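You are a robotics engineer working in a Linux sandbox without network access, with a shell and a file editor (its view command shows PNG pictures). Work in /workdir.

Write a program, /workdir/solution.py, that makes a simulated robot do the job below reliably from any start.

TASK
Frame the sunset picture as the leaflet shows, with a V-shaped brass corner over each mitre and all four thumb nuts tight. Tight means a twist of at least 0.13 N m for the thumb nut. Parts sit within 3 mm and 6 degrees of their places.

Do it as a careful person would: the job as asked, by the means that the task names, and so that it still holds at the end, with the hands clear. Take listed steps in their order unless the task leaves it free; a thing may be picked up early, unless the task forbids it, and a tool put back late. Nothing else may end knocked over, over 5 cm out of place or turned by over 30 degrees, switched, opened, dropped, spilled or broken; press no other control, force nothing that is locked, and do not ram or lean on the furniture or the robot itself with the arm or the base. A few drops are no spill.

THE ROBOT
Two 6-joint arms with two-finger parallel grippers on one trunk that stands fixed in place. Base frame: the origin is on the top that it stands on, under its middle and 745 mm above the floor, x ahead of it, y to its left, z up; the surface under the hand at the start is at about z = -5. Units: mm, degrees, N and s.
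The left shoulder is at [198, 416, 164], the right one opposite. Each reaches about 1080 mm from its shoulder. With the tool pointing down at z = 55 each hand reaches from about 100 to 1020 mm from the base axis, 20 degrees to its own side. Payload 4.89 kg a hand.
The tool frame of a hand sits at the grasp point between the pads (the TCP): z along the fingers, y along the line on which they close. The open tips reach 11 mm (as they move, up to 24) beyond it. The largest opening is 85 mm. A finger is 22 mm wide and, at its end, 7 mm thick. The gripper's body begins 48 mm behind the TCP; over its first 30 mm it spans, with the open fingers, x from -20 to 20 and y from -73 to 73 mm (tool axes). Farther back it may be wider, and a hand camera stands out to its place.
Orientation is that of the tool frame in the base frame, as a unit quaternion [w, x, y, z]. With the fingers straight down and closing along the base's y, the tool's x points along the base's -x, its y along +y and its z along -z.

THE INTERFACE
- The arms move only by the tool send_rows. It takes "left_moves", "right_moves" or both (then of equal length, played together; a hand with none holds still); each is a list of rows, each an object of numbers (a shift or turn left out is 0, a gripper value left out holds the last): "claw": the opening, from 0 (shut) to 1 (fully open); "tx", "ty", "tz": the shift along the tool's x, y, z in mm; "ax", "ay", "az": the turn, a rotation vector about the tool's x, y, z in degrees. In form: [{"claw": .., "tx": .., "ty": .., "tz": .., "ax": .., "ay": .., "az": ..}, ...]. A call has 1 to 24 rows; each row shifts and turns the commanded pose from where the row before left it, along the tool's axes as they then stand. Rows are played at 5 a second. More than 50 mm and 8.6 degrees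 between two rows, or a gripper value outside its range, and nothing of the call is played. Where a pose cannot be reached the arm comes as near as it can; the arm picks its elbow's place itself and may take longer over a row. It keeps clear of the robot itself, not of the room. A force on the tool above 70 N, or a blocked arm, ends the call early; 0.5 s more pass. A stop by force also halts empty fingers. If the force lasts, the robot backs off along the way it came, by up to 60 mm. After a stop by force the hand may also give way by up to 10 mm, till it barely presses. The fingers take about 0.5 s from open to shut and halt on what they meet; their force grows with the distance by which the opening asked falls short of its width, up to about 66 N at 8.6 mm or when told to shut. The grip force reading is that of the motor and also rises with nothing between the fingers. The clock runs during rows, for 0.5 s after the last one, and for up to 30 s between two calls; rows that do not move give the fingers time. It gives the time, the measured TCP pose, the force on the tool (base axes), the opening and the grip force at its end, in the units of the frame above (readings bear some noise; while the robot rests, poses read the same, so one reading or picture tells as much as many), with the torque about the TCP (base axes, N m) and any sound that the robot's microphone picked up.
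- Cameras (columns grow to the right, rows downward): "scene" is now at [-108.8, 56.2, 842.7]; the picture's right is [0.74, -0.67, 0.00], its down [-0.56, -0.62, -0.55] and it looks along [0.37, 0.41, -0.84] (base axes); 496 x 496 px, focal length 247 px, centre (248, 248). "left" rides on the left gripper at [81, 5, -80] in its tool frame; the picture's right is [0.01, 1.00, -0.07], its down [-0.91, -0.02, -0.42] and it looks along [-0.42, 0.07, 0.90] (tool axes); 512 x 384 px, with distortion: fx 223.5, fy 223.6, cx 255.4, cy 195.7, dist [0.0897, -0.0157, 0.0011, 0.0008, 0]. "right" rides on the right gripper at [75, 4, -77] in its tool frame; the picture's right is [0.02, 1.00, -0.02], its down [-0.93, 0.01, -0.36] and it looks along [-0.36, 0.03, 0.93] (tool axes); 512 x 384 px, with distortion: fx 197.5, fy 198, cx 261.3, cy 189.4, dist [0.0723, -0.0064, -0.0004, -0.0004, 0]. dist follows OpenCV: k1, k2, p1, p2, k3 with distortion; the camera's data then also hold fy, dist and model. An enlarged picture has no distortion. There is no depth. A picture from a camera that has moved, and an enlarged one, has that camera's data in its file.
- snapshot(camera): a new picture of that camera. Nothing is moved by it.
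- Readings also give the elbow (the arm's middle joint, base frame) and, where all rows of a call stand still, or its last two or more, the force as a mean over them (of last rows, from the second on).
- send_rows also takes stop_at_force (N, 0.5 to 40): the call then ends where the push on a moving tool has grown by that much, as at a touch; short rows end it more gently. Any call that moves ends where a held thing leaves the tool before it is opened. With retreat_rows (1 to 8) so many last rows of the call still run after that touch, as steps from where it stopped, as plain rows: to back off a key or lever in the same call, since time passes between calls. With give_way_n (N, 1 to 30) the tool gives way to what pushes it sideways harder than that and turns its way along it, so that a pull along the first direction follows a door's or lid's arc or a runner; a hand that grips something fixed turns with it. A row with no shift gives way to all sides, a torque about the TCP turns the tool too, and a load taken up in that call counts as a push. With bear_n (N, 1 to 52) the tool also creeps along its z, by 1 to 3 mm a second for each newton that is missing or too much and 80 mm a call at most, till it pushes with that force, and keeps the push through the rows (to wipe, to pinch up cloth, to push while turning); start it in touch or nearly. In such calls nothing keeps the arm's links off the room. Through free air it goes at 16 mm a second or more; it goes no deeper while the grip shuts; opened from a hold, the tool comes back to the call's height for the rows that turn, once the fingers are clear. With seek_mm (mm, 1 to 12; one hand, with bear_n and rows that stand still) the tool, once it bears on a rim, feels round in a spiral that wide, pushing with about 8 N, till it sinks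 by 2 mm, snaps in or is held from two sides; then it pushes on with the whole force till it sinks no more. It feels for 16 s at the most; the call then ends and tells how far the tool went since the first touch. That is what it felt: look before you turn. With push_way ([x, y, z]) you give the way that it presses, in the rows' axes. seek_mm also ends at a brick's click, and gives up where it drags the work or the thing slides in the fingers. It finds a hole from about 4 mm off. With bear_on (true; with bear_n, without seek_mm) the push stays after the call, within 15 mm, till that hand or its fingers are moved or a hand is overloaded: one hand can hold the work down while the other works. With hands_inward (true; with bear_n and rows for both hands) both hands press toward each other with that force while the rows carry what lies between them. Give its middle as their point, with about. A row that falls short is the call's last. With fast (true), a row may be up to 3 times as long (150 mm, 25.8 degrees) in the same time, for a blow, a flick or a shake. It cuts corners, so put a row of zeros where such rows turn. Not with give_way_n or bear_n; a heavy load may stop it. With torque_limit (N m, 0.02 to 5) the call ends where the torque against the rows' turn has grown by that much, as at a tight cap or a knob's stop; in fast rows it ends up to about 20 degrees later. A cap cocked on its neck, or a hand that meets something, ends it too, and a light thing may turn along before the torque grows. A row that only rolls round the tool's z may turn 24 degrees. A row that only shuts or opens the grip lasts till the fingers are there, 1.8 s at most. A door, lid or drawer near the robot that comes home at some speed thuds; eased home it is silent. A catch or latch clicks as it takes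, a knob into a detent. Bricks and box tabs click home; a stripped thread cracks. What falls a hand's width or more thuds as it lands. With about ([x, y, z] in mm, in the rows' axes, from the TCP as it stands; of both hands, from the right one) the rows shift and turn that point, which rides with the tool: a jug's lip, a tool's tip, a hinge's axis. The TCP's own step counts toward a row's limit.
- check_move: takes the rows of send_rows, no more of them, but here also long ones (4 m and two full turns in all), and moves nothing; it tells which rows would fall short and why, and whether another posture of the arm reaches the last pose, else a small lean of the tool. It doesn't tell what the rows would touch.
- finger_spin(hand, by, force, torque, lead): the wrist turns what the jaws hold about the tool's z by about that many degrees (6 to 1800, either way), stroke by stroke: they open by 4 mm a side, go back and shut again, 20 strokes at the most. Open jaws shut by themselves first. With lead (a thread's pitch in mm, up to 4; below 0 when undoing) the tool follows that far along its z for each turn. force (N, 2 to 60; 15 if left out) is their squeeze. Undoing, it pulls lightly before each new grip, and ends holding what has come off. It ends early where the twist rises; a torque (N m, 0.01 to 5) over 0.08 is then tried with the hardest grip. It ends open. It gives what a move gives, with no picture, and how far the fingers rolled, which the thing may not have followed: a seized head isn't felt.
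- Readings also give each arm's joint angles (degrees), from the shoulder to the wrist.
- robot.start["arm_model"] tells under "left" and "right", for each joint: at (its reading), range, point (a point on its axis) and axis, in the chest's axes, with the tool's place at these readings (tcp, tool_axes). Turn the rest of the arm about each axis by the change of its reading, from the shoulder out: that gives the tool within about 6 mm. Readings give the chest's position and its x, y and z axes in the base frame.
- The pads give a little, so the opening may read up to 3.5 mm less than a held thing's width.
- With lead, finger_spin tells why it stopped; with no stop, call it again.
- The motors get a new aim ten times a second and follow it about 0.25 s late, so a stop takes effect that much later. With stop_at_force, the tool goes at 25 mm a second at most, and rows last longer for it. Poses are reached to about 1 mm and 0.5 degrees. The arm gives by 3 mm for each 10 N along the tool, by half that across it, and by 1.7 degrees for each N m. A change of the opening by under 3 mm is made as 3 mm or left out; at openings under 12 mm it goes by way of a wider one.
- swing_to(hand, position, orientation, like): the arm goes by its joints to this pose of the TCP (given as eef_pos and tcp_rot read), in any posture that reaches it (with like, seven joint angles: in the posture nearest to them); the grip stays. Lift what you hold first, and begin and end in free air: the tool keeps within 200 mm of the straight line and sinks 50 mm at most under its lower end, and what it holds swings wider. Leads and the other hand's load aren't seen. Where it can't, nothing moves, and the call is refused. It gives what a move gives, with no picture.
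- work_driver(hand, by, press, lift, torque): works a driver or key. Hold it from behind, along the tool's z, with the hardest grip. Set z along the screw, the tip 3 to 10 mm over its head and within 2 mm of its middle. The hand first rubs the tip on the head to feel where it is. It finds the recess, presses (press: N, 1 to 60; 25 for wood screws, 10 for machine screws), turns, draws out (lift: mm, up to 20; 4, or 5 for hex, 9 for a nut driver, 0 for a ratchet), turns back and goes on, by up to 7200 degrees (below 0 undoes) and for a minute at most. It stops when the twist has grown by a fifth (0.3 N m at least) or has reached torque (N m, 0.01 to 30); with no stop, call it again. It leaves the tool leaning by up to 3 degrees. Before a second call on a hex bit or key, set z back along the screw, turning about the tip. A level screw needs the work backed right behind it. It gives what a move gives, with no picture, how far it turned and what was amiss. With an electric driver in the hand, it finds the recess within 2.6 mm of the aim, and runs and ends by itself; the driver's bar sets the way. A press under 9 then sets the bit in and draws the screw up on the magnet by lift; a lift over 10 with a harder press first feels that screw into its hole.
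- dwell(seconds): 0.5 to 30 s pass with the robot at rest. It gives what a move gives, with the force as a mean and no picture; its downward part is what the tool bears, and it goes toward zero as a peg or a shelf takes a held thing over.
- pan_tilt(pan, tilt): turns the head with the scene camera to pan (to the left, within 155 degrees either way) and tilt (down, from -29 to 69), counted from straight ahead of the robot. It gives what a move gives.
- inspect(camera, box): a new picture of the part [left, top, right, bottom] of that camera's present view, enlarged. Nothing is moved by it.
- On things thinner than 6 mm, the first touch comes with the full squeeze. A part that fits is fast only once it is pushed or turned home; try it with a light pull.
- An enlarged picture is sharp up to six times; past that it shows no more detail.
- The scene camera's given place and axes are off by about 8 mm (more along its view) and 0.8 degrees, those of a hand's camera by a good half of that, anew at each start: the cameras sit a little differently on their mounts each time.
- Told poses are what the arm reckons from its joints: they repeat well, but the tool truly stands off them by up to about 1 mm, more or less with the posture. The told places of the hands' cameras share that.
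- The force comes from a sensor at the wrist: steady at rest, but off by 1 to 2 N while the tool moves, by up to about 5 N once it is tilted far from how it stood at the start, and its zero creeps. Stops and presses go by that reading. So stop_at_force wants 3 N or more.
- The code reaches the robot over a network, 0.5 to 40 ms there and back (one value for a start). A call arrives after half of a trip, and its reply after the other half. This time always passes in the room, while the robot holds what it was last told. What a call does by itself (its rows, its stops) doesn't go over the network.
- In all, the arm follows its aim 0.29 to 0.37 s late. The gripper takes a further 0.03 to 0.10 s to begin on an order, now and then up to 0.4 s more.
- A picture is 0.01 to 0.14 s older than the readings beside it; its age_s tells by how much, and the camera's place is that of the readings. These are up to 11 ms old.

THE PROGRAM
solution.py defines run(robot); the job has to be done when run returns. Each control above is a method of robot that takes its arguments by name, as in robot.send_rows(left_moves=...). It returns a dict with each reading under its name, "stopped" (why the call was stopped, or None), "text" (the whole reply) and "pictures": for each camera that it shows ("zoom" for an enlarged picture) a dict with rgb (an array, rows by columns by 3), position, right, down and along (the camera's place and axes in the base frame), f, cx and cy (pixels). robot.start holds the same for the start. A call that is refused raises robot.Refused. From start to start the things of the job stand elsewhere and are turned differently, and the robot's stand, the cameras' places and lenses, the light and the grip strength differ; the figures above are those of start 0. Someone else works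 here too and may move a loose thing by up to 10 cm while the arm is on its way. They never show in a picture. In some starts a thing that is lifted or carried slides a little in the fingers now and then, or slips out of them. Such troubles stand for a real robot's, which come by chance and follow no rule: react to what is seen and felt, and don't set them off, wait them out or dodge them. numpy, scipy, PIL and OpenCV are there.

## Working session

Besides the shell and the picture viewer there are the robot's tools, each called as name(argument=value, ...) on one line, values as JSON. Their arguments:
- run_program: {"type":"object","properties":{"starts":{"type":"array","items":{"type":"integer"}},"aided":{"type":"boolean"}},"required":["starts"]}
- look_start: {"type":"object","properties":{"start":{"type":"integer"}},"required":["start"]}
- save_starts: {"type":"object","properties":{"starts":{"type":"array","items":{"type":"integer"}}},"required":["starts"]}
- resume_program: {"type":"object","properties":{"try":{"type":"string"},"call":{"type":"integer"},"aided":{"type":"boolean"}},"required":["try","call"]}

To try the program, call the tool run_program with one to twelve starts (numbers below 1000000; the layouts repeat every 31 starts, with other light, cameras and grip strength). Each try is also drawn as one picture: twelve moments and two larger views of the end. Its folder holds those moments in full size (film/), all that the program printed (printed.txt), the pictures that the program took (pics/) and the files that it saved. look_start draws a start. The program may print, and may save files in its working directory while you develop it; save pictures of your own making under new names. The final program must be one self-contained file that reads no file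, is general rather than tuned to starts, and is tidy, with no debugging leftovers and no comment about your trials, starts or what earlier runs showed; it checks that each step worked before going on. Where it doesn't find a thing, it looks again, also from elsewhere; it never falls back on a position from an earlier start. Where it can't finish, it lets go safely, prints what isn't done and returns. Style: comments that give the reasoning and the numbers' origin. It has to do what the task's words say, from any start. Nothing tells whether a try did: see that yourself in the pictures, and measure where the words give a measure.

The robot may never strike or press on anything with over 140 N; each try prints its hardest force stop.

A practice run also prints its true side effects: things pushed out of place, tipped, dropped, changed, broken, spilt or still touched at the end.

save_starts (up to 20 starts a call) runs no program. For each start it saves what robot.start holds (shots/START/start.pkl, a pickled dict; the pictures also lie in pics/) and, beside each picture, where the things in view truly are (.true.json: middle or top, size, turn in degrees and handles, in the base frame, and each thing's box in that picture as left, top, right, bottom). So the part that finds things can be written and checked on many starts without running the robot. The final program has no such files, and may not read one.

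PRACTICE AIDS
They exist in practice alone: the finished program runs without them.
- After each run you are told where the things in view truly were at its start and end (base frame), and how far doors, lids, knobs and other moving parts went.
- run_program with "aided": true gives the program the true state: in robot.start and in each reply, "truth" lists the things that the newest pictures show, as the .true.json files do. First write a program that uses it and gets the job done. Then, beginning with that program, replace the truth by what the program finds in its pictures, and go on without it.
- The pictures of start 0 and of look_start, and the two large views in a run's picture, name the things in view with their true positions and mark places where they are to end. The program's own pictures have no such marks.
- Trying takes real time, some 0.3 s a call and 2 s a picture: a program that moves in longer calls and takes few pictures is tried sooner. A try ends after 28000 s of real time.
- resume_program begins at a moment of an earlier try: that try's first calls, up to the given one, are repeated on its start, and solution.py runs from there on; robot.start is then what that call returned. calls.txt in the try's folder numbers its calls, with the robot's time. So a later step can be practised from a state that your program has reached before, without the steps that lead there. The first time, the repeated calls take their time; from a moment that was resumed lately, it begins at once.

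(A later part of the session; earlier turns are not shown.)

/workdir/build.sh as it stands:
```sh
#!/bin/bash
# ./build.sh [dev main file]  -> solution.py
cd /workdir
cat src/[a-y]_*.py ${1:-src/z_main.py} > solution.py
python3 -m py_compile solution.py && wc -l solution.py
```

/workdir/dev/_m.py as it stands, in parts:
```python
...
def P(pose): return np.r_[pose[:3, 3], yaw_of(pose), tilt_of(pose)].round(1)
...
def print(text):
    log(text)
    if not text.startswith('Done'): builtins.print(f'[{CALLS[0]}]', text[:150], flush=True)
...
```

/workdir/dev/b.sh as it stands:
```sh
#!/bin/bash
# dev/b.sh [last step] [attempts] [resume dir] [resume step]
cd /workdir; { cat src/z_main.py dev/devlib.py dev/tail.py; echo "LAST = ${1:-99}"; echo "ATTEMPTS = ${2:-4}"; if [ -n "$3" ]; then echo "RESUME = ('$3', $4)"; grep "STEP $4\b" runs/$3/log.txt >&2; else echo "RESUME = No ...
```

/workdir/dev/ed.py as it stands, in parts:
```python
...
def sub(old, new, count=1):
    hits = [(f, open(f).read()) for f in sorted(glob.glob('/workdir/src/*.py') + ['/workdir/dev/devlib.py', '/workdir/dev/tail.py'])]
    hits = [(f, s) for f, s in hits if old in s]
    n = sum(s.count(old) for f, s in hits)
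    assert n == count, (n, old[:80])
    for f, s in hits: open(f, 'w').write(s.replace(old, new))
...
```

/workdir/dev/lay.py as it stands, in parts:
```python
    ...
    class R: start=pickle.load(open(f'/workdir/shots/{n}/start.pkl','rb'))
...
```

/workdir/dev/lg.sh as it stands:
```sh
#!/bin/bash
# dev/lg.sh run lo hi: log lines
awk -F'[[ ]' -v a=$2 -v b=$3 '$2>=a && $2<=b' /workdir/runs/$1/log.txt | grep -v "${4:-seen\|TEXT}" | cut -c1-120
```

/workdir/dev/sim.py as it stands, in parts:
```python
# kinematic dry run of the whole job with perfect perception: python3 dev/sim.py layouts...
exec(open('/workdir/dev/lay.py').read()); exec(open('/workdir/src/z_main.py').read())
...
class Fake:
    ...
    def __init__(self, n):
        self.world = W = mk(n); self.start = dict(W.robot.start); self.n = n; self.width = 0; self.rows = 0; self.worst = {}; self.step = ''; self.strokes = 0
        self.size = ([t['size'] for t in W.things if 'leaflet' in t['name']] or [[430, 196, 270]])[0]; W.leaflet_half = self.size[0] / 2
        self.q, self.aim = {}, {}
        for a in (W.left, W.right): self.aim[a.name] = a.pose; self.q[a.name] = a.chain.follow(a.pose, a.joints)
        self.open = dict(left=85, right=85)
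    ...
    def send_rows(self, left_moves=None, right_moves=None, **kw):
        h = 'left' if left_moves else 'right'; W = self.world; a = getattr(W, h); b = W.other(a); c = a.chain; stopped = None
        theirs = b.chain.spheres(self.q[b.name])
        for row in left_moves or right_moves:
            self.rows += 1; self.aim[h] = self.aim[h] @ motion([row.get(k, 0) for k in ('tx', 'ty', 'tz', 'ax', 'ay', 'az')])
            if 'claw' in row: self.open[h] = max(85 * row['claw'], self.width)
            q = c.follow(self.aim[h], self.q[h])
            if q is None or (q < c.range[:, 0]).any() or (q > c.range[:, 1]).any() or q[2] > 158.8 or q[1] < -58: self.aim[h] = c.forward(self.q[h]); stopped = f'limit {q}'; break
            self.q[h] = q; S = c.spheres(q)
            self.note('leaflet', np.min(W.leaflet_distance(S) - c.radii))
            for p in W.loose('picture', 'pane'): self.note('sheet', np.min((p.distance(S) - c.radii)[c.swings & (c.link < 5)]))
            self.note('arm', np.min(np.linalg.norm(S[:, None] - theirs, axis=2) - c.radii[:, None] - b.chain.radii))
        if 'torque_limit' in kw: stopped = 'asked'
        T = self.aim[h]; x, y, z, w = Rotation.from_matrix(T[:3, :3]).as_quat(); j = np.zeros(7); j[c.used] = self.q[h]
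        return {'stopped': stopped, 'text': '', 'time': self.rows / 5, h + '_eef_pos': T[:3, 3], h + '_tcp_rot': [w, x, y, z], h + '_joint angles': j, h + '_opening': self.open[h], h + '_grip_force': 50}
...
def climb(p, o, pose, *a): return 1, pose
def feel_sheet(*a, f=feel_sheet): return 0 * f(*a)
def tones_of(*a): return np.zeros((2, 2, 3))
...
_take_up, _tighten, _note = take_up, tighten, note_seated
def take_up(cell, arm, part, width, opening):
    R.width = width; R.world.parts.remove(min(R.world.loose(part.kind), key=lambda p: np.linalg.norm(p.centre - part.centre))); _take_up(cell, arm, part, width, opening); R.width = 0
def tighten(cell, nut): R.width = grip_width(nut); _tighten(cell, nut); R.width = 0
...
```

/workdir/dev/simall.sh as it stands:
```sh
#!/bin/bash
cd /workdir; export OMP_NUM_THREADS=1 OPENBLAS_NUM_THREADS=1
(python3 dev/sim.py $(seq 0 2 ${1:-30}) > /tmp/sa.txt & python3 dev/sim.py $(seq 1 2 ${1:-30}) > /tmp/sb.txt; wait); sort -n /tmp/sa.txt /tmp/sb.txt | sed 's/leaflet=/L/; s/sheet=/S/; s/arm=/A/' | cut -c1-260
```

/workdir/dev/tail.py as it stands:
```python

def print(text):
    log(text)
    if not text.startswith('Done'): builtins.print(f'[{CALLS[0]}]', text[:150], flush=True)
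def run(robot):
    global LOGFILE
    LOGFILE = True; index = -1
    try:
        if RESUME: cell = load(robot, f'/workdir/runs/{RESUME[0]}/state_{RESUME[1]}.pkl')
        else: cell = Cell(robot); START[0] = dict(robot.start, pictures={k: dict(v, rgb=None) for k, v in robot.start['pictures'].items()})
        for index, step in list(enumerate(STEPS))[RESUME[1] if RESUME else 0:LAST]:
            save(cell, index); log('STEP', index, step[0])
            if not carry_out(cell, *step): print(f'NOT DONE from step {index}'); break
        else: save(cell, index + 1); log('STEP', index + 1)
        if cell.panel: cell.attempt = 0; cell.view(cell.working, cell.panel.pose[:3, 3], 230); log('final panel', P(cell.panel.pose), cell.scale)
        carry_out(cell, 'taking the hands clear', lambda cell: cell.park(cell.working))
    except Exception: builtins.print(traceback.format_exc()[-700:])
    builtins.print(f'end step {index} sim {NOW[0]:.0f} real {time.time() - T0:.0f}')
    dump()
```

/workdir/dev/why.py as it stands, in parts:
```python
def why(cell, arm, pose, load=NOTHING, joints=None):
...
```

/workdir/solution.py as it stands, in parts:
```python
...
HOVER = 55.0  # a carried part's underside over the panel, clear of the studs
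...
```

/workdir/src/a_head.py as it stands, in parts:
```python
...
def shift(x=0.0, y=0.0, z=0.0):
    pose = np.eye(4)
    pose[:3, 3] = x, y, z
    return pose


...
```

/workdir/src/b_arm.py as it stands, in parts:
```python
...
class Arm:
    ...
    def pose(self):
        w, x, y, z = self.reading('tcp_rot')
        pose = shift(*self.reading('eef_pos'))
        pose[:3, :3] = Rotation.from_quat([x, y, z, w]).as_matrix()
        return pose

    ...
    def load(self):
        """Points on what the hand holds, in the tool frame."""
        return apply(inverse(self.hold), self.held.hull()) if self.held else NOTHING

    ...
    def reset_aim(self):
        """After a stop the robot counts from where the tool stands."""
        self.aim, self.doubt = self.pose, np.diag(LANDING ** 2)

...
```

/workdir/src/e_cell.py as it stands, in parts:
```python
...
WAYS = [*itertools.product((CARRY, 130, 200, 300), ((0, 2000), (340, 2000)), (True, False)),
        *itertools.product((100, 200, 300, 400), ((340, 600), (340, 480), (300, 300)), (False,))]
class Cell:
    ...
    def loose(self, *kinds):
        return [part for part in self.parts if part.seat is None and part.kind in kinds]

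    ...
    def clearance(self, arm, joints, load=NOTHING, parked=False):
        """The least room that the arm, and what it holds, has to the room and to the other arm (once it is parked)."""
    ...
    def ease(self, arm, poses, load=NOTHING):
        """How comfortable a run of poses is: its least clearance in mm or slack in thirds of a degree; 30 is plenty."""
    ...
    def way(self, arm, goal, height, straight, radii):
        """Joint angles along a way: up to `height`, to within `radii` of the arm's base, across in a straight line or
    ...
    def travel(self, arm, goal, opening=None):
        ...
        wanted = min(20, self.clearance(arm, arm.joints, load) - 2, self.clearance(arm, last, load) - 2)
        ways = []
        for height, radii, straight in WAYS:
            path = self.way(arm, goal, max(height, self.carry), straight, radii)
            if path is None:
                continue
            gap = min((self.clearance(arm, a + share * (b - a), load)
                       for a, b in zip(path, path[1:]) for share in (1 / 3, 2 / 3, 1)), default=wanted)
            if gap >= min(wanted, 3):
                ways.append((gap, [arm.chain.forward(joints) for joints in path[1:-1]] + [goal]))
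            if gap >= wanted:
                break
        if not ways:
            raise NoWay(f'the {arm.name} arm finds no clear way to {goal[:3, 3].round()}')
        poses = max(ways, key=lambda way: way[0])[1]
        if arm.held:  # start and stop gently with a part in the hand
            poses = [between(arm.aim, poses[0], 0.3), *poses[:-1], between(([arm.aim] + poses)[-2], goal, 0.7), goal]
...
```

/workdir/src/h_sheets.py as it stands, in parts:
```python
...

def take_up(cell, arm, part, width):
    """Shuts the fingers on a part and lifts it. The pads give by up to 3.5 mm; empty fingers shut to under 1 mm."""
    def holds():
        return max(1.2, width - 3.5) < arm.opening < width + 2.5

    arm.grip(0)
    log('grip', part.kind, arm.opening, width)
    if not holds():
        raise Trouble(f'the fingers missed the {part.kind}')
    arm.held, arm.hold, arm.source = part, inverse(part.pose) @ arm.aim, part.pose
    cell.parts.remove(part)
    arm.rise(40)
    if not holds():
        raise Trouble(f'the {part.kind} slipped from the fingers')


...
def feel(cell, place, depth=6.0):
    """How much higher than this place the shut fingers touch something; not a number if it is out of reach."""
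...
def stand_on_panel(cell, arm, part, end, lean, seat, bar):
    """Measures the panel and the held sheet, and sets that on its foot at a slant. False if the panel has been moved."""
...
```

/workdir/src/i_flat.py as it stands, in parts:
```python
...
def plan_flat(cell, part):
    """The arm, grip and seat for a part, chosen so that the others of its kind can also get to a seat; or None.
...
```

```bash
cd /workdir && cat dev/ed.py dev/lay.py dev/off.py | head -90
```

```text
import glob
def sub(old, new, count=1):
    hits = [(f, open(f).read()) for f in sorted(glob.glob('/workdir/src/*.py') + ['/workdir/dev/devlib.py', '/workdir/dev/tail.py'])]
    hits = [(f, s) for f, s in hits if old in s]
    n = sum(s.count(old) for f, s in hits)
    assert n == count, (n, old[:80])
    for f, s in hits: open(f, 'w').write(s.replace(old, new))
def block(first, until, new):
    """replace from `first` up to (not including) `until`"""
    hits = [(f, open(f).read()) for f in sorted(glob.glob('/workdir/src/*.py'))]
    hits = [(f, s) for f, s in hits if first in s]
    assert len(hits) == 1 and hits[0][1].count(first) == 1, first
    f, s = hits[0]; a = s.index(first); b = s.index(until, a + 1) if until else len(s)
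    open(f, 'w').write(s[:a] + new + s[b:])
exec(open('/workdir/dev/off.py').read())
def things_of(n):
    things=[]; src=[]
    for m in (n,n+31):
        for f in glob.glob(f'/workdir/shots/{m}/pics/*.true.json'):
            tr=json.load(open(f)); src.append(tr if isinstance(tr,list) else tr.get('things',tr))
    for f in glob.glob(f'/workdir/runs/026_start{n+62}/data.pkl')+glob.glob(f'/workdir/runs/024_start{n}/data.pkl'): src.append(pickle.load(open(f,'rb'))['things'])
    if os.path.exists(f'/workdir/dev/things_{n}.pkl'): src.append(pickle.load(open(f'/workdir/dev/things_{n}.pkl','rb')))
    for tr in src:
        for t in tr:
            if not any(u['name']==t['name'] and np.linalg.norm(np.subtract(u['centre'],t['centre'])[:2])<25 for u in things): things.append(t)
    return things
def mk(n):
    class R: start=pickle.load(open(f'/workdir/shots/{n}/start.pkl','rb'))
    cell=Cell(R); cell.things=things_of(n)
    from_truth(cell,cell.things); cell.table=cell.panel.pose[2,3]-13*cell.scale; cell.carry=CARRY
    if cell.leaflet is None:
        f=f'/workdir/dev/leaf_{n}.npy'
        if not os.path.exists(f): np.save(f,leaflet_places(cell,[Picture(R.start['pictures']['scene'],hidden=cell.arm_bodies())])[0][1])
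        cell.leaflet=np.load(f)
    cell.leaflet_half=220
    for a in (cell.left,cell.right):
        a.parking=a.chain.solve(lying(*a.chain.base[:2],PARKED[1],cell.heading(a,a.pose[:3,3]))@shift(x=PARKED[0])@DOWN)
    cell.choose_parking()
    return cell
# offline helpers: from dev.off import *
import sys,os,pickle,glob,json
exec(''.join(open(f).read() for f in sorted(glob.glob('/workdir/src/[a-y]_*.py'))))
exec(open('/workdir/dev/devlib.py').read())
from PIL import Image,ImageDraw
def draw(picture,outline=None,points=None,k=1,col=(255,0,255)):
    im=np.clip(picture.rgb,0,255).astype(np.uint8).copy()
    if k!=1: im=cv2.resize(im,None,fx=k,fy=k,interpolation=cv2.INTER_CUBIC)
    for pts,c in ((outline.points if outline is not None else None,col),(points,(0,255,0))):
        if pts is None: continue
        px,d=picture.project(np.asarray(pts,float))
        for p in px[d>5]: cv2.circle(im,tuple(np.round(((p+.5)*k-.5)*8).astype(int)),4,c,-1,cv2.LINE_AA,3)
    return im
def sheet(ims,out='/workdir/dev/m.png',c=3):
    h=max(i.shape[0] for i in ims);w=max(i.shape[1] for i in ims);r=(len(ims)+c-1)//c
    M=np.zeros((h*r,w*min(c,len(ims)),3),np.uint8)
    for k,i in enumerate(ims): M[k//c*h:k//c*h+i.shape[0],k%c*w:k%c*w+i.shape[1]]=i if i.ndim==3 else i[...,None]
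    Image.fromarray(M).save(out)
def rectify(picture,frame,xr,yr,step=0.5):
    xs,ys=np.meshgrid(np.arange(*xr,step),np.arange(*yr,step)[::-1])
    px,d=picture.project(apply(frame,np.stack([xs,ys,0*xs],-1)))
    im=picture.colours(px); im[(px<0).any(-1)|(px>picture.size-1).any(-1)]=0
    return np.clip(im,0,255).astype(np.uint8)
```

```bash
cd /workdir && python3 - <<'E'
s=open('dev/sim.py').read()
s=s.replace("def feel_sheet(*a, f=feel_sheet): return 0 * f(*a)","def feel(*a, f=feel): return 0 * f(*a)\ndef stand_on_panel(*a, f=stand_on_panel):\n    R.touch = True; r = f(*a); R.touch = False; return r")
s=s.replace("if 'torque_limit' in kw: stopped = 'asked'","if 'torque_limit' in kw or 'stop_at_force' in kw and self.touch: stopped = 'asked'")
s=s.replace("self.strokes = 0","self.strokes = 0; self.touch = False")
s=s.replace("def take_up(cell, arm, part, width, opening):","def take_up(cell, arm, part, width):").replace("_take_up(cell, arm, part, width, opening)","_take_up(cell, arm, part, width)")
open('dev/sim.py','w').write(s)
E
./build.sh && time python3 dev/sim.py 0 15
```

```text
2434 solution.py
0 72s 446 leaflet=45@16 sheet=178@4 arm=140@0 lllll1l1llllllll1 ['16', '16'] slide   
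15 15s 459 leaflet=22@1 sheet=76@1 arm=59@1 lllllllllrrrr ['17', '17']  missing n  
real	1m27.722s
user	1m27.630s
sys	0m0.121s
```

```bash
cd /workdir && dev/lg.sh 035_start170 205 250 | cut -c1-200; cat dev/why.py
```

```text
[206 357s] foot short 0.48
[217 380s] touch pane [-0.02 -0.12]
[217 380s] Done: the pane.
[217 380s] STEP 7 a long rail
[217 380s] plan long rail left lean 0 [11.78 12.56]
[220 386s] measure long rail [-0.14  0.58  0.    0.   -0.   -0.01] 0.86
[220 386s] plan long rail left lean 0 [12.42 12.56]
[223 393s] measure long rail [ 0.6  -0.51  0.    0.    0.   -0.18] 0.96
[226 394s] measure long rail [ 0.01 -0.34  0.    0.    0.   -0.02] 0.94
[228 397s] grip long rail 24.3 24.31
[229 399s] Trouble with a long rail: the left arm finds no clear way to [325. 102.  92.].
[234 408s] plan long rail left lean 0 [12.56]
[237 411s] measure long rail [-0.24 -0.05  0.   -0.   -0.    0.26] 0.95
[237 411s] plan long rail left lean 0 [12.5]
[240 414s] measure long rail [-0.5   0.24  0.    0.   -0.   -0.1 ] 0.99
[243 416s] measure long rail [-0.03 -0.03  0.    0.   -0.    0.01] 1.0
[245 419s] grip long rail 24.3 24.31
def why(cell, arm, pose, load=NOTHING, joints=None):
    c = arm.chain
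    slack = c.slack; c.slack = lambda j: 1; j = c.solve(pose) if joints is None else c.follow(pose, joints); c.slack = slack
    if j is None: return 'no ik'
    S = c.spheres(j); o = cell.other(arm); T = o.chain.spheres(o.parking); pts = apply(c.forward(j), np.r_[load, [[0, 0, 15]]])
    def gap(a, ar, b, br): return np.min(np.linalg.norm(a[:, None] - b, axis=2) - np.reshape(ar, (-1, 1)) - br)
    d = dict(slack=3 * c.slack(j), leaf=np.min(cell.leaflet_distance(S) - c.radii), room=cell.room_clearance(arm, j), table=np.min((S[:, 2] - c.radii)[(c.link > 0) & (c.link < 5)]) - cell.table - 55,
             other=gap(S, c.radii, T, o.chain.radii) - 50, self=gap(S[c.link == 5], c.radii[c.link == 5], S[c.link < 2], c.radii[c.link < 2]), load=gap(pts, 0, S[c.link < 3], c.radii[c.link < 3]), lother=gap(pts, 0, T, o.chain.radii), lroom=np.min(cell.room_distance(pts)) + 10)
    return j.round().astype(int).tolist(), {k: round(v) for k, v in d.items() if v < 8}
```

```bash
cd /workdir && cat > dev/t31.py <<'E'
exec(open('/workdir/dev/off.py').read()); exec(open('/workdir/dev/why.py').read())
cell=load(None,'/workdir/runs/035_start170/state_7.pkl')
T=pickle.load(open('/workdir/runs/035_start170/trace.pkl','rb'))
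t=[t for t in T if t['call']==229][0]; cell.readings.update(t)
arm=cell.left; arm.reset_aim(); print(P(arm.pose), arm.joints, P(cell.panel.pose), P(cell.leaflet))
part=min(cell.loose('long rail'),key=lambda p:np.linalg.norm(p.centre-arm.pose[:3,3]))
print(P(part.pose))
a,grip,seat=plan_flat(cell,part); arm.held=part; arm.hold=grip; cell.parts.remove(part)
hover=cell.panel.pose@shift(z=HOVER*cell.scale-seat[2,3])@seat@grip
print(P(hover), P(part.pose@grip))
goal=hover.copy(); goal[:3,3]=325,102,92
print(why(cell,arm,goal,arm.load), why(cell,arm,arm.pose,arm.load), cell.ease(arm,[goal],arm.load))
for h,r,s in WAYS:
    path=cell.way(arm,goal,h,s,r)
    print(h,r,s,None if path is None else round(min(cell.clearance(arm,q,arm.load) for q in path)))
print(cell.right.joints, cell.right.parking)
E
python3 dev/t31.py
```

```text
[ 553.4 -279.4   68.4 -172.8    0.2] [ 45.8  58.3  43.  101.1  90.1  53. ] [317.6 146.8   2.2 169.6   0. ] [561.   -0.1 -10.   -6.    0. ]
[ 554.5 -276.8  -10.  -172.6    0. ]
[303.9  72.3  92.2 169.6   0. ] [ 554.9 -279.6   28.6 -172.6    0. ]
([31, -1, 131, 131, 90, 21], {}) ([46, 58, 43, 101, 90, 53], {'lroom': -4}) 30.0
68.0 (0, 2000) True -24
68.0 (0, 2000) False -34
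68.0 (340, 2000) True -24
68.0 (340, 2000) False -34
130 (0, 2000) True -4
130 (0, 2000) False -8
130 (340, 2000) True -4
130 (340, 2000) False -8
200 (0, 2000) True None
200 (0, 2000) False None
200 (340, 2000) True None
200 (340, 2000) False None
300 (0, 2000) True None
300 (0, 2000) False None
300 (340, 2000) True None
300 (340, 2000) False None
100 (340, 600) False -16
100 (340, 480) False -16
100 (300, 300) False -15
200 (340, 600) False None
200 (340, 480) False None
200 (300, 300) False None
300 (340, 600) False None
300 (340, 480) False None
300 (300, 300) False None
400 (340, 600) False None
400 (340, 480) False None
400 (300, 300) False None
[-144.2  -24.1   96.3   72.4   89.8  -23.9] [-143.98  -23.85   96.1    72.26   90.01  -23.95]
```

```bash
cd /workdir && python3 - <<'E'
exec(open('dev/ed.py').read())
sub("if gap >= min(wanted, 3):","if gap >= min(2 * wanted, wanted, 3):")
E
dev/b.sh 99 5 && (nohup dev/simall.sh > /tmp/simall.txt 2>&1 &)
```

```text
2528 solution.py
```

run_program(starts=[124,130,134,137,148,172,173,174,177,181,182,183], aided=true)

```text
start 124: the program ran to its end; ended at 1595 s after 952 calls; force stops 0; side effects: none; picture: runs/036_start124/film.png
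truly, at the start (base frame, mm): frame back panel middle [211.0, 660.0, 21.0], turned 88.0 degrees; sunset picture middle [259.0, 1066.0, 80.0], turned -178.0 degrees; black spacer middle [193.0, 929.0, 4.0], turned -80.0 degrees; cream window mount middle [367.0, 912.0, 9.0], turned -83.0 degrees; clear pane middle [257.0, 1113.0, 80.0], turned -178.0 degrees; long frame rail middle [309.0, 315.0, 7.0], turned -177.0 degrees; short frame rail middle [282.0, 366.0, 7.0], turned 6.0 degrees; long frame rail middle [316.0, 440.0, 7.0], turned 14.0 degrees; short frame rail middle [269.0, 488.0, 7.0], turned -174.0 degrees; brass corner middle [245.0, 212.0, 10.0], turned -75.0 degrees; brass corner middle [318.0, 231.0, 10.0], turned -74.0 degrees; brass corner middle [393.0, 258.0, 10.0], turned 91.0 degrees; brass corner middle [471.0, 276.0, 10.0], turned 104.0 degrees; thumb nut middle [436.0, 702.0, 2.0], turned 47.0 degrees; thumb nut middle [356.0, 710.0, 2.0], turned -148.0 degrees; thumb nut middle [340.0, 595.0, 2.0], turned -86.0 degrees
truly, at the end (base frame, mm): frame back panel middle [264.0, 725.0, 21.0], turned 110.0 degrees; sunset picture middle [263.0, 725.0, 11.0], turned -70.0 degrees; cream window mount middle [264.0, 725.0, 19.0], turned 110.0 degrees; clear pane middle [263.0, 725.0, 23.0], turned 110.0 degrees; long frame rail middle [183.0, 696.0, 21.0], turned -69.0 degrees; short frame rail middle [302.0, 620.0, 21.0], turned 20.0 degrees; long frame rail middle [344.0, 754.0, 21.0], turned 110.0 degrees; short frame rail middle [225.0, 830.0, 21.0], turned -160.0 degrees; brass corner middle [292.0, 832.0, 34.0], turned -160.0 degrees; brass corner middle [173.0, 787.0, 34.0], turned -69.0 degrees; brass corner middle [235.0, 619.0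, 34.0], turned 21.0 degrees; brass corner middle [355.0, 663.0, 34.0], turned 111.0 degrees; thumb nut middle [224.0, 595.0, 44.0], turned 137.0 degrees; thumb nut middle [149.0, 798.0, 44.0], turned 65.0 degrees; thumb nut middle [303.0, 855.0, 44.0], turned 144.0 degrees; thumb nut middle [378.0, 652.0, 44.0], turned -174.0 degrees
truly, parts that move: light switch rocker turns from -7 (shut) to 7 (open) degrees: 7 at the start, 7 to 7 on the way, 7 at the end
[106] Trouble with the spacer: the left arm: stopped in row 4 (left hand): the held thing left the tool; the commanded pose is now the measured one.
[283] Trouble with a short rail: the left arm: stopped in row 5 (left hand): the held thing left the tool; the commanded pose is now the measured one.
[473] Trouble with a brass corner: the left arm: stopped in row 24 (left hand): the held thing left the tool; the commanded pose is now the measured one.
[535] Trouble with a brass corner: the left arm: stopped in row 7 (left hand): the held thing left the tool; the commanded pose is now the measured one.
end step 19 sim 1595 real 3630

start 130: the program ran to its end; ended at 310 s after 142 calls; force stops 0; side effects: none; picture: runs/036_start130/film.png
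truly, at the start (base frame, mm): frame back panel middle [264.0, 324.0, 20.0], turned -82.0 degrees; sunset picture middle [283.0, 695.0, 73.0], turned 3.0 degrees; black spacer middle [227.0, 564.0, 11.0], turned -88.0 degrees; cream window mount middle [399.0, 559.0, 10.0], turned -76.0 degrees; clear pane middle [281.0, 737.0, 73.0], turned 3.0 degrees; long frame rail middle [258.0, 133.0, 7.0], turned -2.0 degrees; short frame rail middle [320.0, -71.0, 7.0], turned -172.0 degrees; long frame rail middle [288.0, 25.0, 7.0], turned 11.0 degrees; short frame rail middle [119.0, -31.0, 7.0], turned 117.0 degrees; brass corner middle [231.0, -138.0, 11.0], turned -89.0 degrees; brass corner middle [318.0, -137.0, 11.0], turned -83.0 degrees; brass corner middle [401.0, -134.0, 11.0], turned -84.0 degrees; brass corner middle [484.0, -135.0, 11.0], turned 80.0 degrees; thumb nut middle [453.0, 389.0, 4.0], turned -114.0 degrees; thumb nut middle [455.0, 201.0, 4.0], turned -111.0 degrees; thumb nut middle [483.0, 35.0, 4.0], turned -179.0 degrees
truly, at the end (base frame, mm): frame back panel middle [264.0, 324.0, 20.0], turned -82.0 degrees; sunset picture middle [264.0, 323.0, 11.0], turned -82.0 degrees; black spacer middle [227.0, 564.0, 11.0], turned -88.0 degrees; cream window mount middle [399.0, 559.0, 10.0], turned -76.0 degrees; clear pane middle [281.0, 737.0, 73.0], turned 3.0 degrees; long frame rail middle [258.0, 133.0, 7.0], turned -2.0 degrees; short frame rail middle [320.0, -71.0, 7.0], turned -172.0 degrees; long frame rail middle [288.0, 25.0, 7.0], turned 11.0 degrees; short frame rail middle [119.0, -31.0, 7.0], turned 117.0 degrees; brass corner middle [231.0, -138.0, 11.0], turned -89.0 degrees; brass corner middle [318.0, -137.0, 11.0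], turned -83.0 degrees; brass corner middle [401.0, -134.0, 11.0], turned -84.0 degrees; brass corner middle [484.0, -135.0, 11.0], turned 80.0 degrees; thumb nut middle [453.0, 389.0, 4.0], turned -114.0 degrees; thumb nut middle [455.0, 201.0, 4.0], turned -111.0 degrees
[122] Trouble with finding the pane: the left arm: a pose is out of reach.
[125] Trouble with finding the pane: the left arm: a pose is out of reach.
[128] Trouble with finding the pane: the left arm: a pose is out of reach.
[131] Trouble with finding the pane: the left arm: a pose is out of reach.
[134] Trouble with finding the pane: the left arm: a pose is out of reach.
[135] NOT DONE from step 3
end step 3 sim 310 real 455

start 134: the program ran to its end; ended at 802 s after 404 calls; force stops 0; side effects: none; picture: runs/036_start134/film.png
truly, at the start (base frame, mm): frame back panel middle [284.0, 9.0, 23.0], turned -90.0 degrees; sunset picture middle [264.0, 431.0, 76.0], turned 2.0 degrees; black spacer middle [291.0, 292.0, 14.0], turned -93.0 degrees; cream window mount middle [466.0, 284.0, 13.0], turned -93.0 degrees; long frame rail middle [305.0, -145.0, 10.0], turned 10.0 degrees; short frame rail middle [39.0, -266.0, 10.0], turned -170.0 degrees; long frame rail middle [275.0, -314.0, 10.0], turned 7.0 degrees; short frame rail middle [291.0, -227.0, 10.0], turned 4.0 degrees; brass corner middle [307.0, -408.0, 13.0], turned 92.0 degrees; brass corner middle [378.0, -438.0, 13.0], turned 92.0 degrees; brass corner middle [450.0, -475.0, 13.0], turned -109.0 degrees; thumb nut middle [433.0, 95.0, 6.0], turned 12.0 degrees; thumb nut middle [436.0, -43.0, 6.0], turned -72.0 degrees; framing leaflet middle [591.0, -41.0, 129.0], turned -87.0 degrees; corner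 rest middle [343.0, -431.0, 5.0], turned -112.0 degrees; folded orange t-shirt middle [266.0, -676.0, 29.0]
truly, at the end (base frame, mm): frame back panel middle [284.0, 9.0, 23.0], turned -90.0 degrees; sunset picture middle [283.0, 8.0, 14.0], turned -90.0 degrees; black spacer middle [284.0, 9.0, 17.0], turned -90.0 degrees; cream window mount middle [283.0, 9.0, 21.0], turned -90.0 degrees; clear pane middle [283.0, 9.0, 24.0], turned 90.0 degrees; long frame rail middle [207.0, 8.0, 23.0], turned -90.0 degrees; short frame rail middle [39.0, -266.0, 10.0], turned -170.0 degrees; long frame rail middle [360.0, 9.0, 23.0], turned 90.0 degrees; short frame rail middle [291.0, -227.0, 10.0], turned 4.0 degrees; brass corner middle [233.0, -386.0, 13.0], turned 62.0 degrees; brass corner middle [307.0, -408.0, 13.0], turned 92.0 degrees; brass corner middle [378.0, -438.0, 13.0], turned 92.0 degrees; thumb nut middle [433.0, 95.0, 6.0], turned 12.0 degrees; thumb nut middle [141.0, -8.0, 6.0], turned -18.0 degrees
truly, parts that move: door lever turns from 0 (shut) to 40 (open) degrees: -0 at the start, -0 to -0 on the way, -0 at the end
[331] Trouble with a short rail: the left arm: a pose is out of reach.
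[346] Trouble with a short rail: the left arm: a pose is out of reach.
[364] Trouble with a short rail: the left arm: a pose is out of reach.
[383] Trouble with a short rail: the left arm: a pose is out of reach.
[398] Trouble with a short rail: the left arm: a pose is out of reach.
[399] NOT DONE from step 9
end step 9 sim 802 real 1568

start 137: the simulator could not run this start; take another

start 148: the simulator could not run this start; take another

start 172: the program ran to its end; ended at 1528 s after 850 calls; force stops 0; side effects: none; picture: runs/036_start172/film.png
truly, at the start (base frame, mm): frame back panel middle [313.0, 172.0, 16.0], turned 177.0 degrees; sunset picture middle [291.0, 562.0, 70.0], turned -180.0 degrees; black spacer middle [225.0, 409.0, 5.0], turned -82.0 degrees; cream window mount middle [403.0, 405.0, 7.0], turned -88.0 degrees; long frame rail middle [237.0, -35.0, 4.0], turned 7.0 degrees; short frame rail middle [174.0, -164.0, 4.0], turned 13.0 degrees; long frame rail middle [310.0, -91.0, 4.0], turned 11.0 degrees; short frame rail middle [289.0, -202.0, 4.0], turned 5.0 degrees; brass corner middle [126.0, -273.0, 7.0], turned -76.0 degrees; brass corner middle [204.0, -270.0, 7.0], turned -90.0 degrees; brass corner middle [286.0, -267.0, 7.0], turned -81.0 degrees; brass corner middle [362.0, -267.0, 7.0], turned -81.0 degrees; thumb nut middle [370.0, -15.0, 0.0], turned 164.0 degrees; thumb nut middle [448.0, 51.0, 0.0], turned 3.0 degrees; thumb nut middle [431.0, 12.0, 0.0], turned 79.0 degrees; thumb nut middle [436.0, -165.0, 0.0], turned 36.0 degrees
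truly, at the end (base frame, mm): frame back panel middle [310.0, 145.0, 16.0], turned 167.0 degrees; sunset picture middle [310.0, 145.0, 8.0], turned 167.0 degrees; cream window mount middle [310.0, 145.0, 15.0], turned 167.0 degrees; clear pane middle [310.0, 145.0, 18.0], turned -13.0 degrees; long frame rail middle [293.0, 70.0, 17.0], turned -13.0 degrees; short frame rail middle [408.0, 122.0, 17.0], turned 77.0 degrees; long frame rail middle [327.0, 219.0, 17.0], turned 167.0 degrees; short frame rail middle [213.0, 166.0, 17.0], turned -103.0 degrees; brass corner middle [401.0, 183.0, 29.0], turned 167.0 degrees; brass corner middle [219.0, 107.0, 29.0], turned -13.0 degrees; brass corner middle [244.0, 218.0, 29.0], turned -103.0 degrees; brass corner middle [376.0, 71.0, 29.0], turned 77.0 degrees; thumb nut middle [232.0, 238.0, 37.0], turned -66.0 degrees; thumb nut middle [199.0, 94.0, 37.0], turned 135.0 degrees; thumb nut middle [389.0, 52.0, 37.0], turned -149.0 degrees; thumb nut middle [421.0, 195.0, 37.0], turned -128.0 degrees
end step 19 sim 1528 real 3274

start 173: the program ran to its end; ended at 1724 s after 935 calls; force stops 0; side effects: none; picture: runs/036_start173/film.png
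truly, at the start (base frame, mm): frame back panel middle [309.0, 67.0, 25.0], turned -90.0 degrees; sunset picture middle [354.0, 475.0, 86.0], turned 178.0 degrees; black spacer middle [297.0, 340.0, 15.0], turned -89.0 degrees; cream window mount middle [488.0, 318.0, 14.0], turned -95.0 degrees; long frame rail middle [346.0, -119.0, 11.0], turned 3.0 degrees; short frame rail middle [323.0, -184.0, 11.0], turned 178.0 degrees; long frame rail middle [311.0, -232.0, 11.0], turned 179.0 degrees; short frame rail middle [321.0, -304.0, 11.0], turned 1.0 degrees; brass corner middle [301.0, -381.0, 13.0], turned 101.0 degrees; brass corner middle [379.0, -382.0, 13.0], turned 124.0 degrees; brass corner middle [465.0, -393.0, 13.0], turned -93.0 degrees; thumb nut middle [458.0, 83.0, 7.0], turned 132.0 degrees; thumb nut middle [490.0, 161.0, 7.0], turned -12.0 degrees; thumb nut middle [499.0, 24.0, 7.0], turned 150.0 degrees; framing leaflet middle [624.0, -111.0, 135.0], turned -95.0 degrees; corner rest middle [343.0, -389.0, 5.0], turned -92.0 degrees
truly, at the end (base frame, mm): frame back panel middle [307.0, 66.0, 25.0], turned -90.0 degrees; sunset picture middle [307.0, 65.0, 15.0], turned -90.0 degrees; cream window mount middle [307.0, 65.0, 24.0], turned -90.0 degrees; clear pane middle [307.0, 66.0, 27.0], turned -90.0 degrees; long frame rail middle [219.0, 65.0, 26.0], turned -90.0 degrees; short frame rail middle [307.0, -49.0, 26.0], turned 0.0 degrees; long frame rail middle [394.0, 66.0, 26.0], turned 90.0 degrees; short frame rail middle [307.0, 180.0, 26.0], turned -180.0 degrees; brass corner middle [243.0, -27.0, 39.0], turned 0.0 degrees; brass corner middle [241.0, 158.0, 39.0], turned -89.0 degrees; brass corner middle [372.0, 159.0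, 39.0], turned -180.0 degrees; brass corner middle [373.0, -25.0, 39.0], turned 90.0 degrees; thumb nut middle [390.0, 177.0, 49.0], turned 70.0 degrees; thumb nut middle [222.0, 176.0, 49.0], turned -33.0 degrees; thumb nut middle [223.0, -46.0, 49.0], turned 164.0 degrees; thumb nut middle [391.0, -45.0, 49.0], turned 91.0 degrees
truly, parts that move: light switch rocker turns from -7 (shut) to 7 (open) degrees: 7 at the start, 7 to 7 on the way, 7 at the end
[236] Trouble with a long rail: the back panel is not where it was.
[265] Trouble with a long rail: the back panel is not where it was.
[559] Trouble with a brass corner: the right arm: stopped in row 1 (right hand): the held thing left the tool; the commanded pose is now the measured one.
end step 19 sim 1724 real 3273

start 174: the program ran to its end; ended at 1732 s after 1026 calls; force stops 0; side effects: none; picture: runs/036_start174/film.png
truly, at the start (base frame, mm): frame back panel middle [300.0, 128.0, 19.0], turned -75.0 degrees; black spacer middle [240.0, 402.0, 3.0], turned -83.0 degrees; cream window mount middle [410.0, 401.0, 7.0], turned -82.0 degrees; long frame rail middle [347.0, -43.0, 6.0], turned 19.0 degrees; short frame rail middle [328.0, -118.0, 6.0], turned -161.0 degrees; long frame rail middle [347.0, -173.0, 6.0], turned -169.0 degrees; short frame rail middle [119.0, -8.0, 6.0], turned 94.0 degrees; brass corner middle [247.0, -317.0, 8.0], turned -82.0 degrees; brass corner middle [333.0, -303.0, 8.0], turned 111.0 degrees; brass corner middle [417.0, -285.0, 8.0], turned 134.0 degrees; brass corner middle [494.0, -276.0, 8.0], turned 118.0 degrees; thumb nut middle [437.0, 107.0, 1.0], turned 44.0 degrees; thumb nut middle [557.0, -230.0, 1.0], turned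 -61.0 degrees; thumb nut middle [480.0, 96.0, 1.0], turned 76.0 degrees; framing leaflet middle [633.0, 84.0, 126.0], turned -85.0 degrees; light switch rocker middle [687.0, 443.0, 447.0], turned to 7.0 degrees (shut -7.0, open 7.0)
truly, at the end (base frame, mm): frame back panel middle [299.0, 127.0, 19.0], turned -76.0 degrees; sunset picture middle [299.0, 128.0, 10.0], turned -76.0 degrees; cream window mount middle [300.0, 127.0, 18.0], turned -76.0 degrees; clear pane middle [299.0, 127.0, 21.0], turned -76.0 degrees; long frame rail middle [381.0, 147.0, 20.0], turned 104.0 degrees; short frame rail middle [325.0, 21.0, 20.0], turned 14.0 degrees; long frame rail middle [218.0, 107.0, 20.0], turned -76.0 degrees; short frame rail middle [273.0, 233.0, 20.0], turned -166.0 degrees; brass corner middle [339.0, 227.0, 33.0], turned -166.0 degrees; brass corner middle [218.0, 198.0, 33.0], turned -77.0 degrees; brass corner middle [260.0, 26.0, 33.0], turned 14.0 degrees; brass corner middle [381.0, 56.0, 33.0], turned 103.0 degrees; thumb nut middle [247.0, 5.0, 42.0], turned -4.0 degrees; thumb nut middle [352.0, 249.0, 42.0], turned -138.0 degrees; thumb nut middle [196.0, 211.0, 42.0], turned 27.0 degrees; thumb nut middle [403.0, 43.0, 42.0], turned -130.0 degrees
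truly, parts that move: light switch rocker turns from -7 (shut) to 7 (open) degrees: 7 at the start, 7 to 7 on the way, 7 at the end
end step 19 sim 1732 real 4094

start 177: the program ran to its end; ended at 1350 s after 580 calls; force stops 0; side effects: none; picture: runs/036_start177/film.png
truly, at the start (base frame, mm): frame back panel middle [280.0, 15.0, 16.0], turned -179.0 degrees; sunset picture middle [257.0, 512.0, 75.0], turned 6.0 degrees; black spacer middle [422.0, 334.0, 0.0], turned -89.0 degrees; cream window mount middle [222.0, 320.0, 5.0], turned -86.0 degrees; long frame rail middle [327.0, -125.0, 2.0], turned 4.0 degrees; short frame rail middle [46.0, -231.0, 2.0], turned 112.0 degrees; long frame rail middle [350.0, -180.0, 2.0], turned -1.0 degrees; short frame rail middle [338.0, -293.0, 2.0], turned 3.0 degrees; brass corner middle [370.0, -393.0, 5.0], turned 106.0 degrees; brass corner middle [451.0, -370.0, 5.0], turned 110.0 degrees; brass corner middle [531.0, -339.0, 5.0], turned 95.0 degrees; brass corner middle [606.0, -320.0, 5.0], turned -70.0 degrees; thumb nut middle [480.0, -136.0, -2.0], turned -96.0 degrees; thumb nut middle [468.0, -306.0, -2.0], turned 7.0 degrees; framing leaflet middle [630.0, -57.0, 122.0], turned -87.0 degrees; corner rest middle [492.0, -356.0, -3.0], turned -72.0 degrees
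truly, at the end (base frame, mm): frame back panel middle [168.0, 215.0, 16.0], turned 141.0 degrees; sunset picture middle [168.0, 216.0, 7.0], turned 141.0 degrees; cream window mount middle [168.0, 216.0, 15.0], turned 141.0 degrees; clear pane middle [167.0, 138.0, 33.0], turned -83.0 degrees; long frame rail middle [327.0, -125.0, 2.0], turned 4.0 degrees; short frame rail middle [46.0, -231.0, 2.0], turned 112.0 degrees; long frame rail middle [350.0, -180.0, 2.0], turned -1.0 degrees; short frame rail middle [338.0, -293.0, 2.0], turned 3.0 degrees; brass corner middle [370.0, -393.0, 5.0], turned 106.0 degrees; brass corner middle [451.0, -370.0, 5.0], turned 110.0 degrees; brass corner middle [531.0, -339.0, 5.0], turned 95.0 degrees; brass corner middle [606.0, -320.0, 5.0], turned -70.0 degrees; thumb nut middle [387.0, 199.0, -2.0], turned -132.0 degrees; thumb nut middle [468.0, -306.0, -2.0], turned 7.0 degrees
truly, parts that move: door lever turns from 0 (shut) to 40 (open) degrees: -0 at the start, -0 to -0 on the way, -0 at the end
[187] Trouble with the window mount: the back panel cannot be measured.
[227] Trouble with the window mount: the back panel cannot be measured.
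[265] Trouble with the window mount: the back panel cannot be measured.
[329] Trouble with the pane: the left arm ended 9 mm and 3 degrees off its aim.
[332] Trouble letting go: the left arm ended 16 mm and 5 degrees off its aim.
[379] Trouble with the pane: the left arm: stopped in row 8 (left hand): the held thing left the tool; the commanded pose is now the measured one.
[406] Trouble with the pane: the back panel is not where it was.
[527] Trouble with the pane: the back panel is not where it was.
[571] Trouble with the pane: the left arm: a pose is out of reach.
[574] NOT DONE from step 6
end step 6 sim 1350 real 2469

start 181: the program ran to its end; ended at 1551 s after 867 calls; force stops 0; side effects: none; picture: runs/036_start181/film.png
truly, at the start (base frame, mm): frame back panel middle [221.0, 141.0, 19.0], turned 178.0 degrees; sunset picture middle [385.0, 528.0, 74.0], turned -6.0 degrees; black spacer middle [297.0, 370.0, 11.0], turned -93.0 degrees; cream window mount middle [480.0, 345.0, 8.0], turned -100.0 degrees; clear pane middle [385.0, 572.0, 74.0], turned -6.0 degrees; long frame rail middle [292.0, -255.0, 6.0], turned -12.0 degrees; short frame rail middle [339.0, -146.0, 6.0], turned -6.0 degrees; long frame rail middle [267.0, -84.0, 6.0], turned -10.0 degrees; short frame rail middle [255.0, -22.0, 6.0], turned 5.0 degrees; brass corner middle [179.0, -346.0, 9.0], turned -105.0 degrees; brass corner middle [267.0, -347.0, 9.0], turned -105.0 degrees; brass corner middle [345.0, -349.0, 9.0], turned 107.0 degrees; brass corner middle [427.0, -342.0, 9.0], turned -64.0 degrees; thumb nut middle [384.0, 175.0, 2.0], turned 18.0 degrees; thumb nut middle [463.0, -20.0, 2.0], turned 177.0 degrees; thumb nut middle [512.0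, 100.0, 2.0], turned 119.0 degrees
truly, at the end (base frame, mm): frame back panel middle [222.0, 144.0, 19.0], turned 177.0 degrees; sunset picture middle [222.0, 144.0, 10.0], turned 177.0 degrees; cream window mount middle [222.0, 144.0, 18.0], turned -3.0 degrees; clear pane middle [222.0, 144.0, 21.0], turned -3.0 degrees; long frame rail middle [226.0, 222.0, 19.0], turned 177.0 degrees; short frame rail middle [324.0, 138.0, 19.0], turned 87.0 degrees; long frame rail middle [218.0, 65.0, 19.0], turned -3.0 degrees; short frame rail middle [119.0, 149.0, 19.0], turned -93.0 degrees; brass corner middle [137.0, 89.0, 32.0], turned -2.0 degrees; brass corner middle [142.0, 206.0, 32.0], turned -93.0 degrees; brass corner middle [307.0, 198.0, 32.0], turned 177.0 degrees; brass corner middle [301.0, 81.0, 32.0], turned 87.0 degrees; thumb nut middle [325.0, 214.0, 40.0], turned -126.0 degrees; thumb nut middle [119.0, 74.0, 40.0], turned 126.0 degrees; thumb nut middle [318.0, 64.0, 40.0], turned -142.0 degrees
truly, parts that move: door lever turns from 0 (shut) to 40 (open) degrees: -0 at the start, -0 to -0 on the way, -0 at the end; light switch rocker turns from -7 (shut) to 7 (open) degrees: 7 at the start, 7 to 7 on the way, 7 at the end
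end step 19 sim 1551 real 3589

start 182: the simulator could not run this start; take another

start 183: the program ran to its end; ended at 1655 s after 914 calls; force stops 0; side effects: none; picture: runs/036_start183/film.png
truly, at the start (base frame, mm): frame back panel middle [272.0, 236.0, 20.0], turned -11.0 degrees; sunset picture middle [382.0, 646.0, 75.0], turned -6.0 degrees; black spacer middle [344.0, 482.0, 11.0], turned -98.0 degrees; cream window mount middle [531.0, 514.0, 10.0], turned -96.0 degrees; clear pane middle [386.0, 690.0, 75.0], turned -6.0 degrees; long frame rail middle [349.0, -42.0, 7.0], turned -5.0 degrees; short frame rail middle [300.0, 87.0, 7.0], turned -13.0 degrees; long frame rail middle [352.0, 11.0, 7.0], turned -2.0 degrees; short frame rail middle [246.0, -115.0, 7.0], turned -6.0 degrees; brass corner middle [115.0, -226.0, 10.0], turned 106.0 degrees; brass corner middle [191.0, -215.0, 10.0], turned -98.0 degrees; brass corner middle [274.0, -198.0, 10.0], turned 95.0 degrees; brass corner middle [357.0, -181.0, 10.0], turned 93.0 degrees; thumb nut middle [377.0, 362.0, 3.0], turned 133.0 degrees; thumb nut middle [492.0, -23.0, 3.0], turned 60.0 degrees; thumb nut middle [438.0, 184.0, 3.0], turned -124.0 degrees
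truly, at the end (base frame, mm): frame back panel middle [254.0, 162.0, 20.0], turned -12.0 degrees; sunset picture middle [255.0, 162.0, 11.0], turned 168.0 degrees; cream window mount middle [254.0, 162.0, 18.0], turned 168.0 degrees; clear pane middle [254.0, 162.0, 21.0], turned 168.0 degrees; long frame rail middle [271.0, 240.0, 20.0], turned 168.0 degrees; short frame rail middle [356.0, 141.0, 20.0], turned 78.0 degrees; long frame rail middle [237.0, 85.0, 20.0], turned -12.0 degrees; short frame rail middle [153.0, 184.0, 20.0], turned -102.0 degrees; brass corner middle [186.0, 238.0, 33.0], turned -103.0 degrees; brass corner middle [324.0, 86.0, 32.0], turned 78.0 degrees; brass corner middle [161.0, 121.0, 33.0], turned -12.0 degrees; brass corner middle [348.0, 202.0, 33.0], turned 168.0 degrees; thumb nut middle [369.0, 215.0, 41.0], turned 14.0 degrees; thumb nut middle [172.0, 258.0, 41.0], turned -147.0 degrees; thumb nut middle [140.0, 109.0, 41.0], turned 64.0 degrees; thumb nut middle [337.0, 66.0, 41.0], turned 49.0 degrees
truly, parts that move: light switch rocker turns from -7 (shut) to 7 (open) degrees: 7 at the start, 7 to 7 on the way, 7 at the end
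[467] Trouble with a brass corner: the corner is not where it seemed to be.
end step 19 sim 1655 real 3691
```

```bash
cd /workdir; free -m; ls runs/036_start137 runs/036_start148 runs/036_start182 2>&1 | head -30; python3 dev/ev.py 036; cat /tmp/simall.txt; df -h /workdir | tail -1
```

```text
               total        used        free      shared  buff/cache   available
Mem:            3984         385        3325          13         503        3598
Swap:              0           0           0
runs/036_start137:
log.txt
pics
printed.txt
solution.py
state_0.pkl
state_1.pkl
state_10.pkl
state_11.pkl
state_2.pkl
state_3.pkl
state_4.pkl
state_5.pkl
state_6.pkl
state_7.pkl
state_8.pkl
state_9.pkl

runs/036_start148:
log.txt
pics
printed.txt
solution.py
state_0.pkl
state_1.pkl
state_2.pkl
state_3.pkl
state_4.pkl
state_5.pkl
state_6.pkl
036_start124 layout 0 good 14 off ['pane 3/90/180'] troubles 4 sim 1594.8
036_start130 layout 6 good 1 off ['spacer 243/6/0', 'mount 271/6/0', 'long rail 190/80/0', 'short rail 306/180/0'] troubles 5 sim 309.8
036_start134 layout 10 good 5 off ['pane 3/90/180', 'short rail 304/170/0', 'short rail 137/4/0', 'corner 322/62/0'] troubles 5 sim 801.9
/workdir/runs/036_start137 no trace
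/workdir/runs/036_start148 no trace
036_start172 layout 17 good 14 off ['pane 3/90/180'] troubles 0 sim 1527.7
036_start173 layout 18 good 15 off [] troubles 3 sim 1724.3
036_start174 layout 19 good 15 off [] troubles 0 sim 1731.8
036_start177 layout 22 good 3 off ['pane 79/98/169', 'long rail 345/43/0', 'short rail 433/61/0', 'long rail 403/38/0'] troubles 9 sim 1350.4
036_start181 layout 26 good 14 off ['pane 3/90/180'] troubles 0 sim 1550.8
/workdir/runs/036_start182 no trace
036_start183 layout 28 good 15 off [] troubles 1 sim 1655.2
0 324s 446 L45@16 S178@4 A140@0 lllll1l1llllllll1 ['16', '16'] slide   
1 16s 496 L32@16 S50@0 A82@0 llllllr3r1rrrrrr ['17', '17']    
2 29s 485 L23@2 S44@2 A72@1 llllllllllllll ['16', '17']    
3 41s 481 L32@5 S77@1 A78@1 llllllllllllll3 ['17', '17']    
4 51s 502 L49@18 S39@1 A40@15 l1llllll1lllllll ['17', '17']    
5 237s 523 L29@1 S85@1 A68@16 l1lllllr3r1rrrrrr ['17', '17']    
6 92s 664 L28@19 S85@1 A-78@3 llrrrl1rrrrllll1 ['15', '15'] slide  ['1r', '1r', '1r'] 
7 26s 490 L32@17 S40@1 A72@13 lllllll1llrrrrr ['17', '17']    
8 37s 596 L31@18 S65@4 A59@19 llrrrrlllrrrrr ['16', '16'] slide  ['1r'] 
9 22s 508 L38@18 S82@1 A78@9 lllllllllllllr ['17', '17']    
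10 21s 513 L26@end S19@0 A18@9 lllllll1rrrrrrr ['16', '17']    
11 41s 458 L32@15 S166@5 A175@0 lll1lll1llllllll1 ['17', '17'] slide   
12 3s 43 L104@0 S230@0 A185@0  ['', '']    ['2: the picture cannot be brought to the panel.', 'FAILED']
13 189s 558 L28@18 S160@4 A18@8 lllr1rll1lllllrr ['15', '15'] slide  ['1r', '1r'] 
14 e', 'pane'); R.rack = lying(*(a.centre + b.centre)[:2] / 2, R.world.table, yaw_of(a.pose))     ^^^^ ValueError: not enough values to unpack (expected 2, got 1) 
15 25s 459 L22@1 S76@1 A59@1 lllllllllrrrr ['17', '17']  missing n  
16 16s 386 L22@5 S73@1 A68@10 llllll3r1rrr ['17', '17']  missing cnnn  
17 21s 449 L11@0 S83@1 A43@12 l1lllllllllll ['17', '17']  missing nn  
18 16s 438 L38@18 S80@4 A73@12 lllllll1rrrrr ['17', '17']  missing cn  
19 24s 432 L45@17 S41@1 A59@12 l1lllllllllll ['17', '17']  missing nn  
20 24s 444 L26@2 S58@2 A60@12 lllllllllllll ['17', '17']  missing n  
21 72s 550 L22@17 S86@5 A71@19 llrrlllllllll4r1 ['17', '17'] slide  ['1r'] 
22 20s 488 L23@15 S27@0 A71@0 ll1llllllrrrrr ['11', '16']  missing n  
23 651s 504 L35@17 S82@1 A36@15 lllllll1llllllll ['17', '17']    ['15: the left arm finds no clear way to [ 188. -336.   60.].']
24 22s 473 L35@15 S86@1 A55@16 l1llllllllrrrr ['17', '17']  missing n ['1r'] 
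25 122s 501 L33@19 S25@0 A82@0 llllllrrr1r4rrrr ['17', '17']    
26 50s 484 L21@1 S78@1 A21@12 llllllllrrrrr ['17', '17']  missing n ['1r'] 
27 38s 448 L22@17 S38@1 A73@12 lllllllllllll ['17', '17']  missing n  
28 704s 527 L15@17 S104@5 A55@12 llrrrrlllrrrr ['16', '16'] slide missing n  
29 36s 480 L49@17 S74@1 A84@0 llrrrrr1rrr3rrrr ['17', '17']    
30 97s 508 L22@end S24@0 A72@13 lllllll1lrr3rrrr ['16', '17']    
/dev/vda        252G  4.6G   77G   6% /
```

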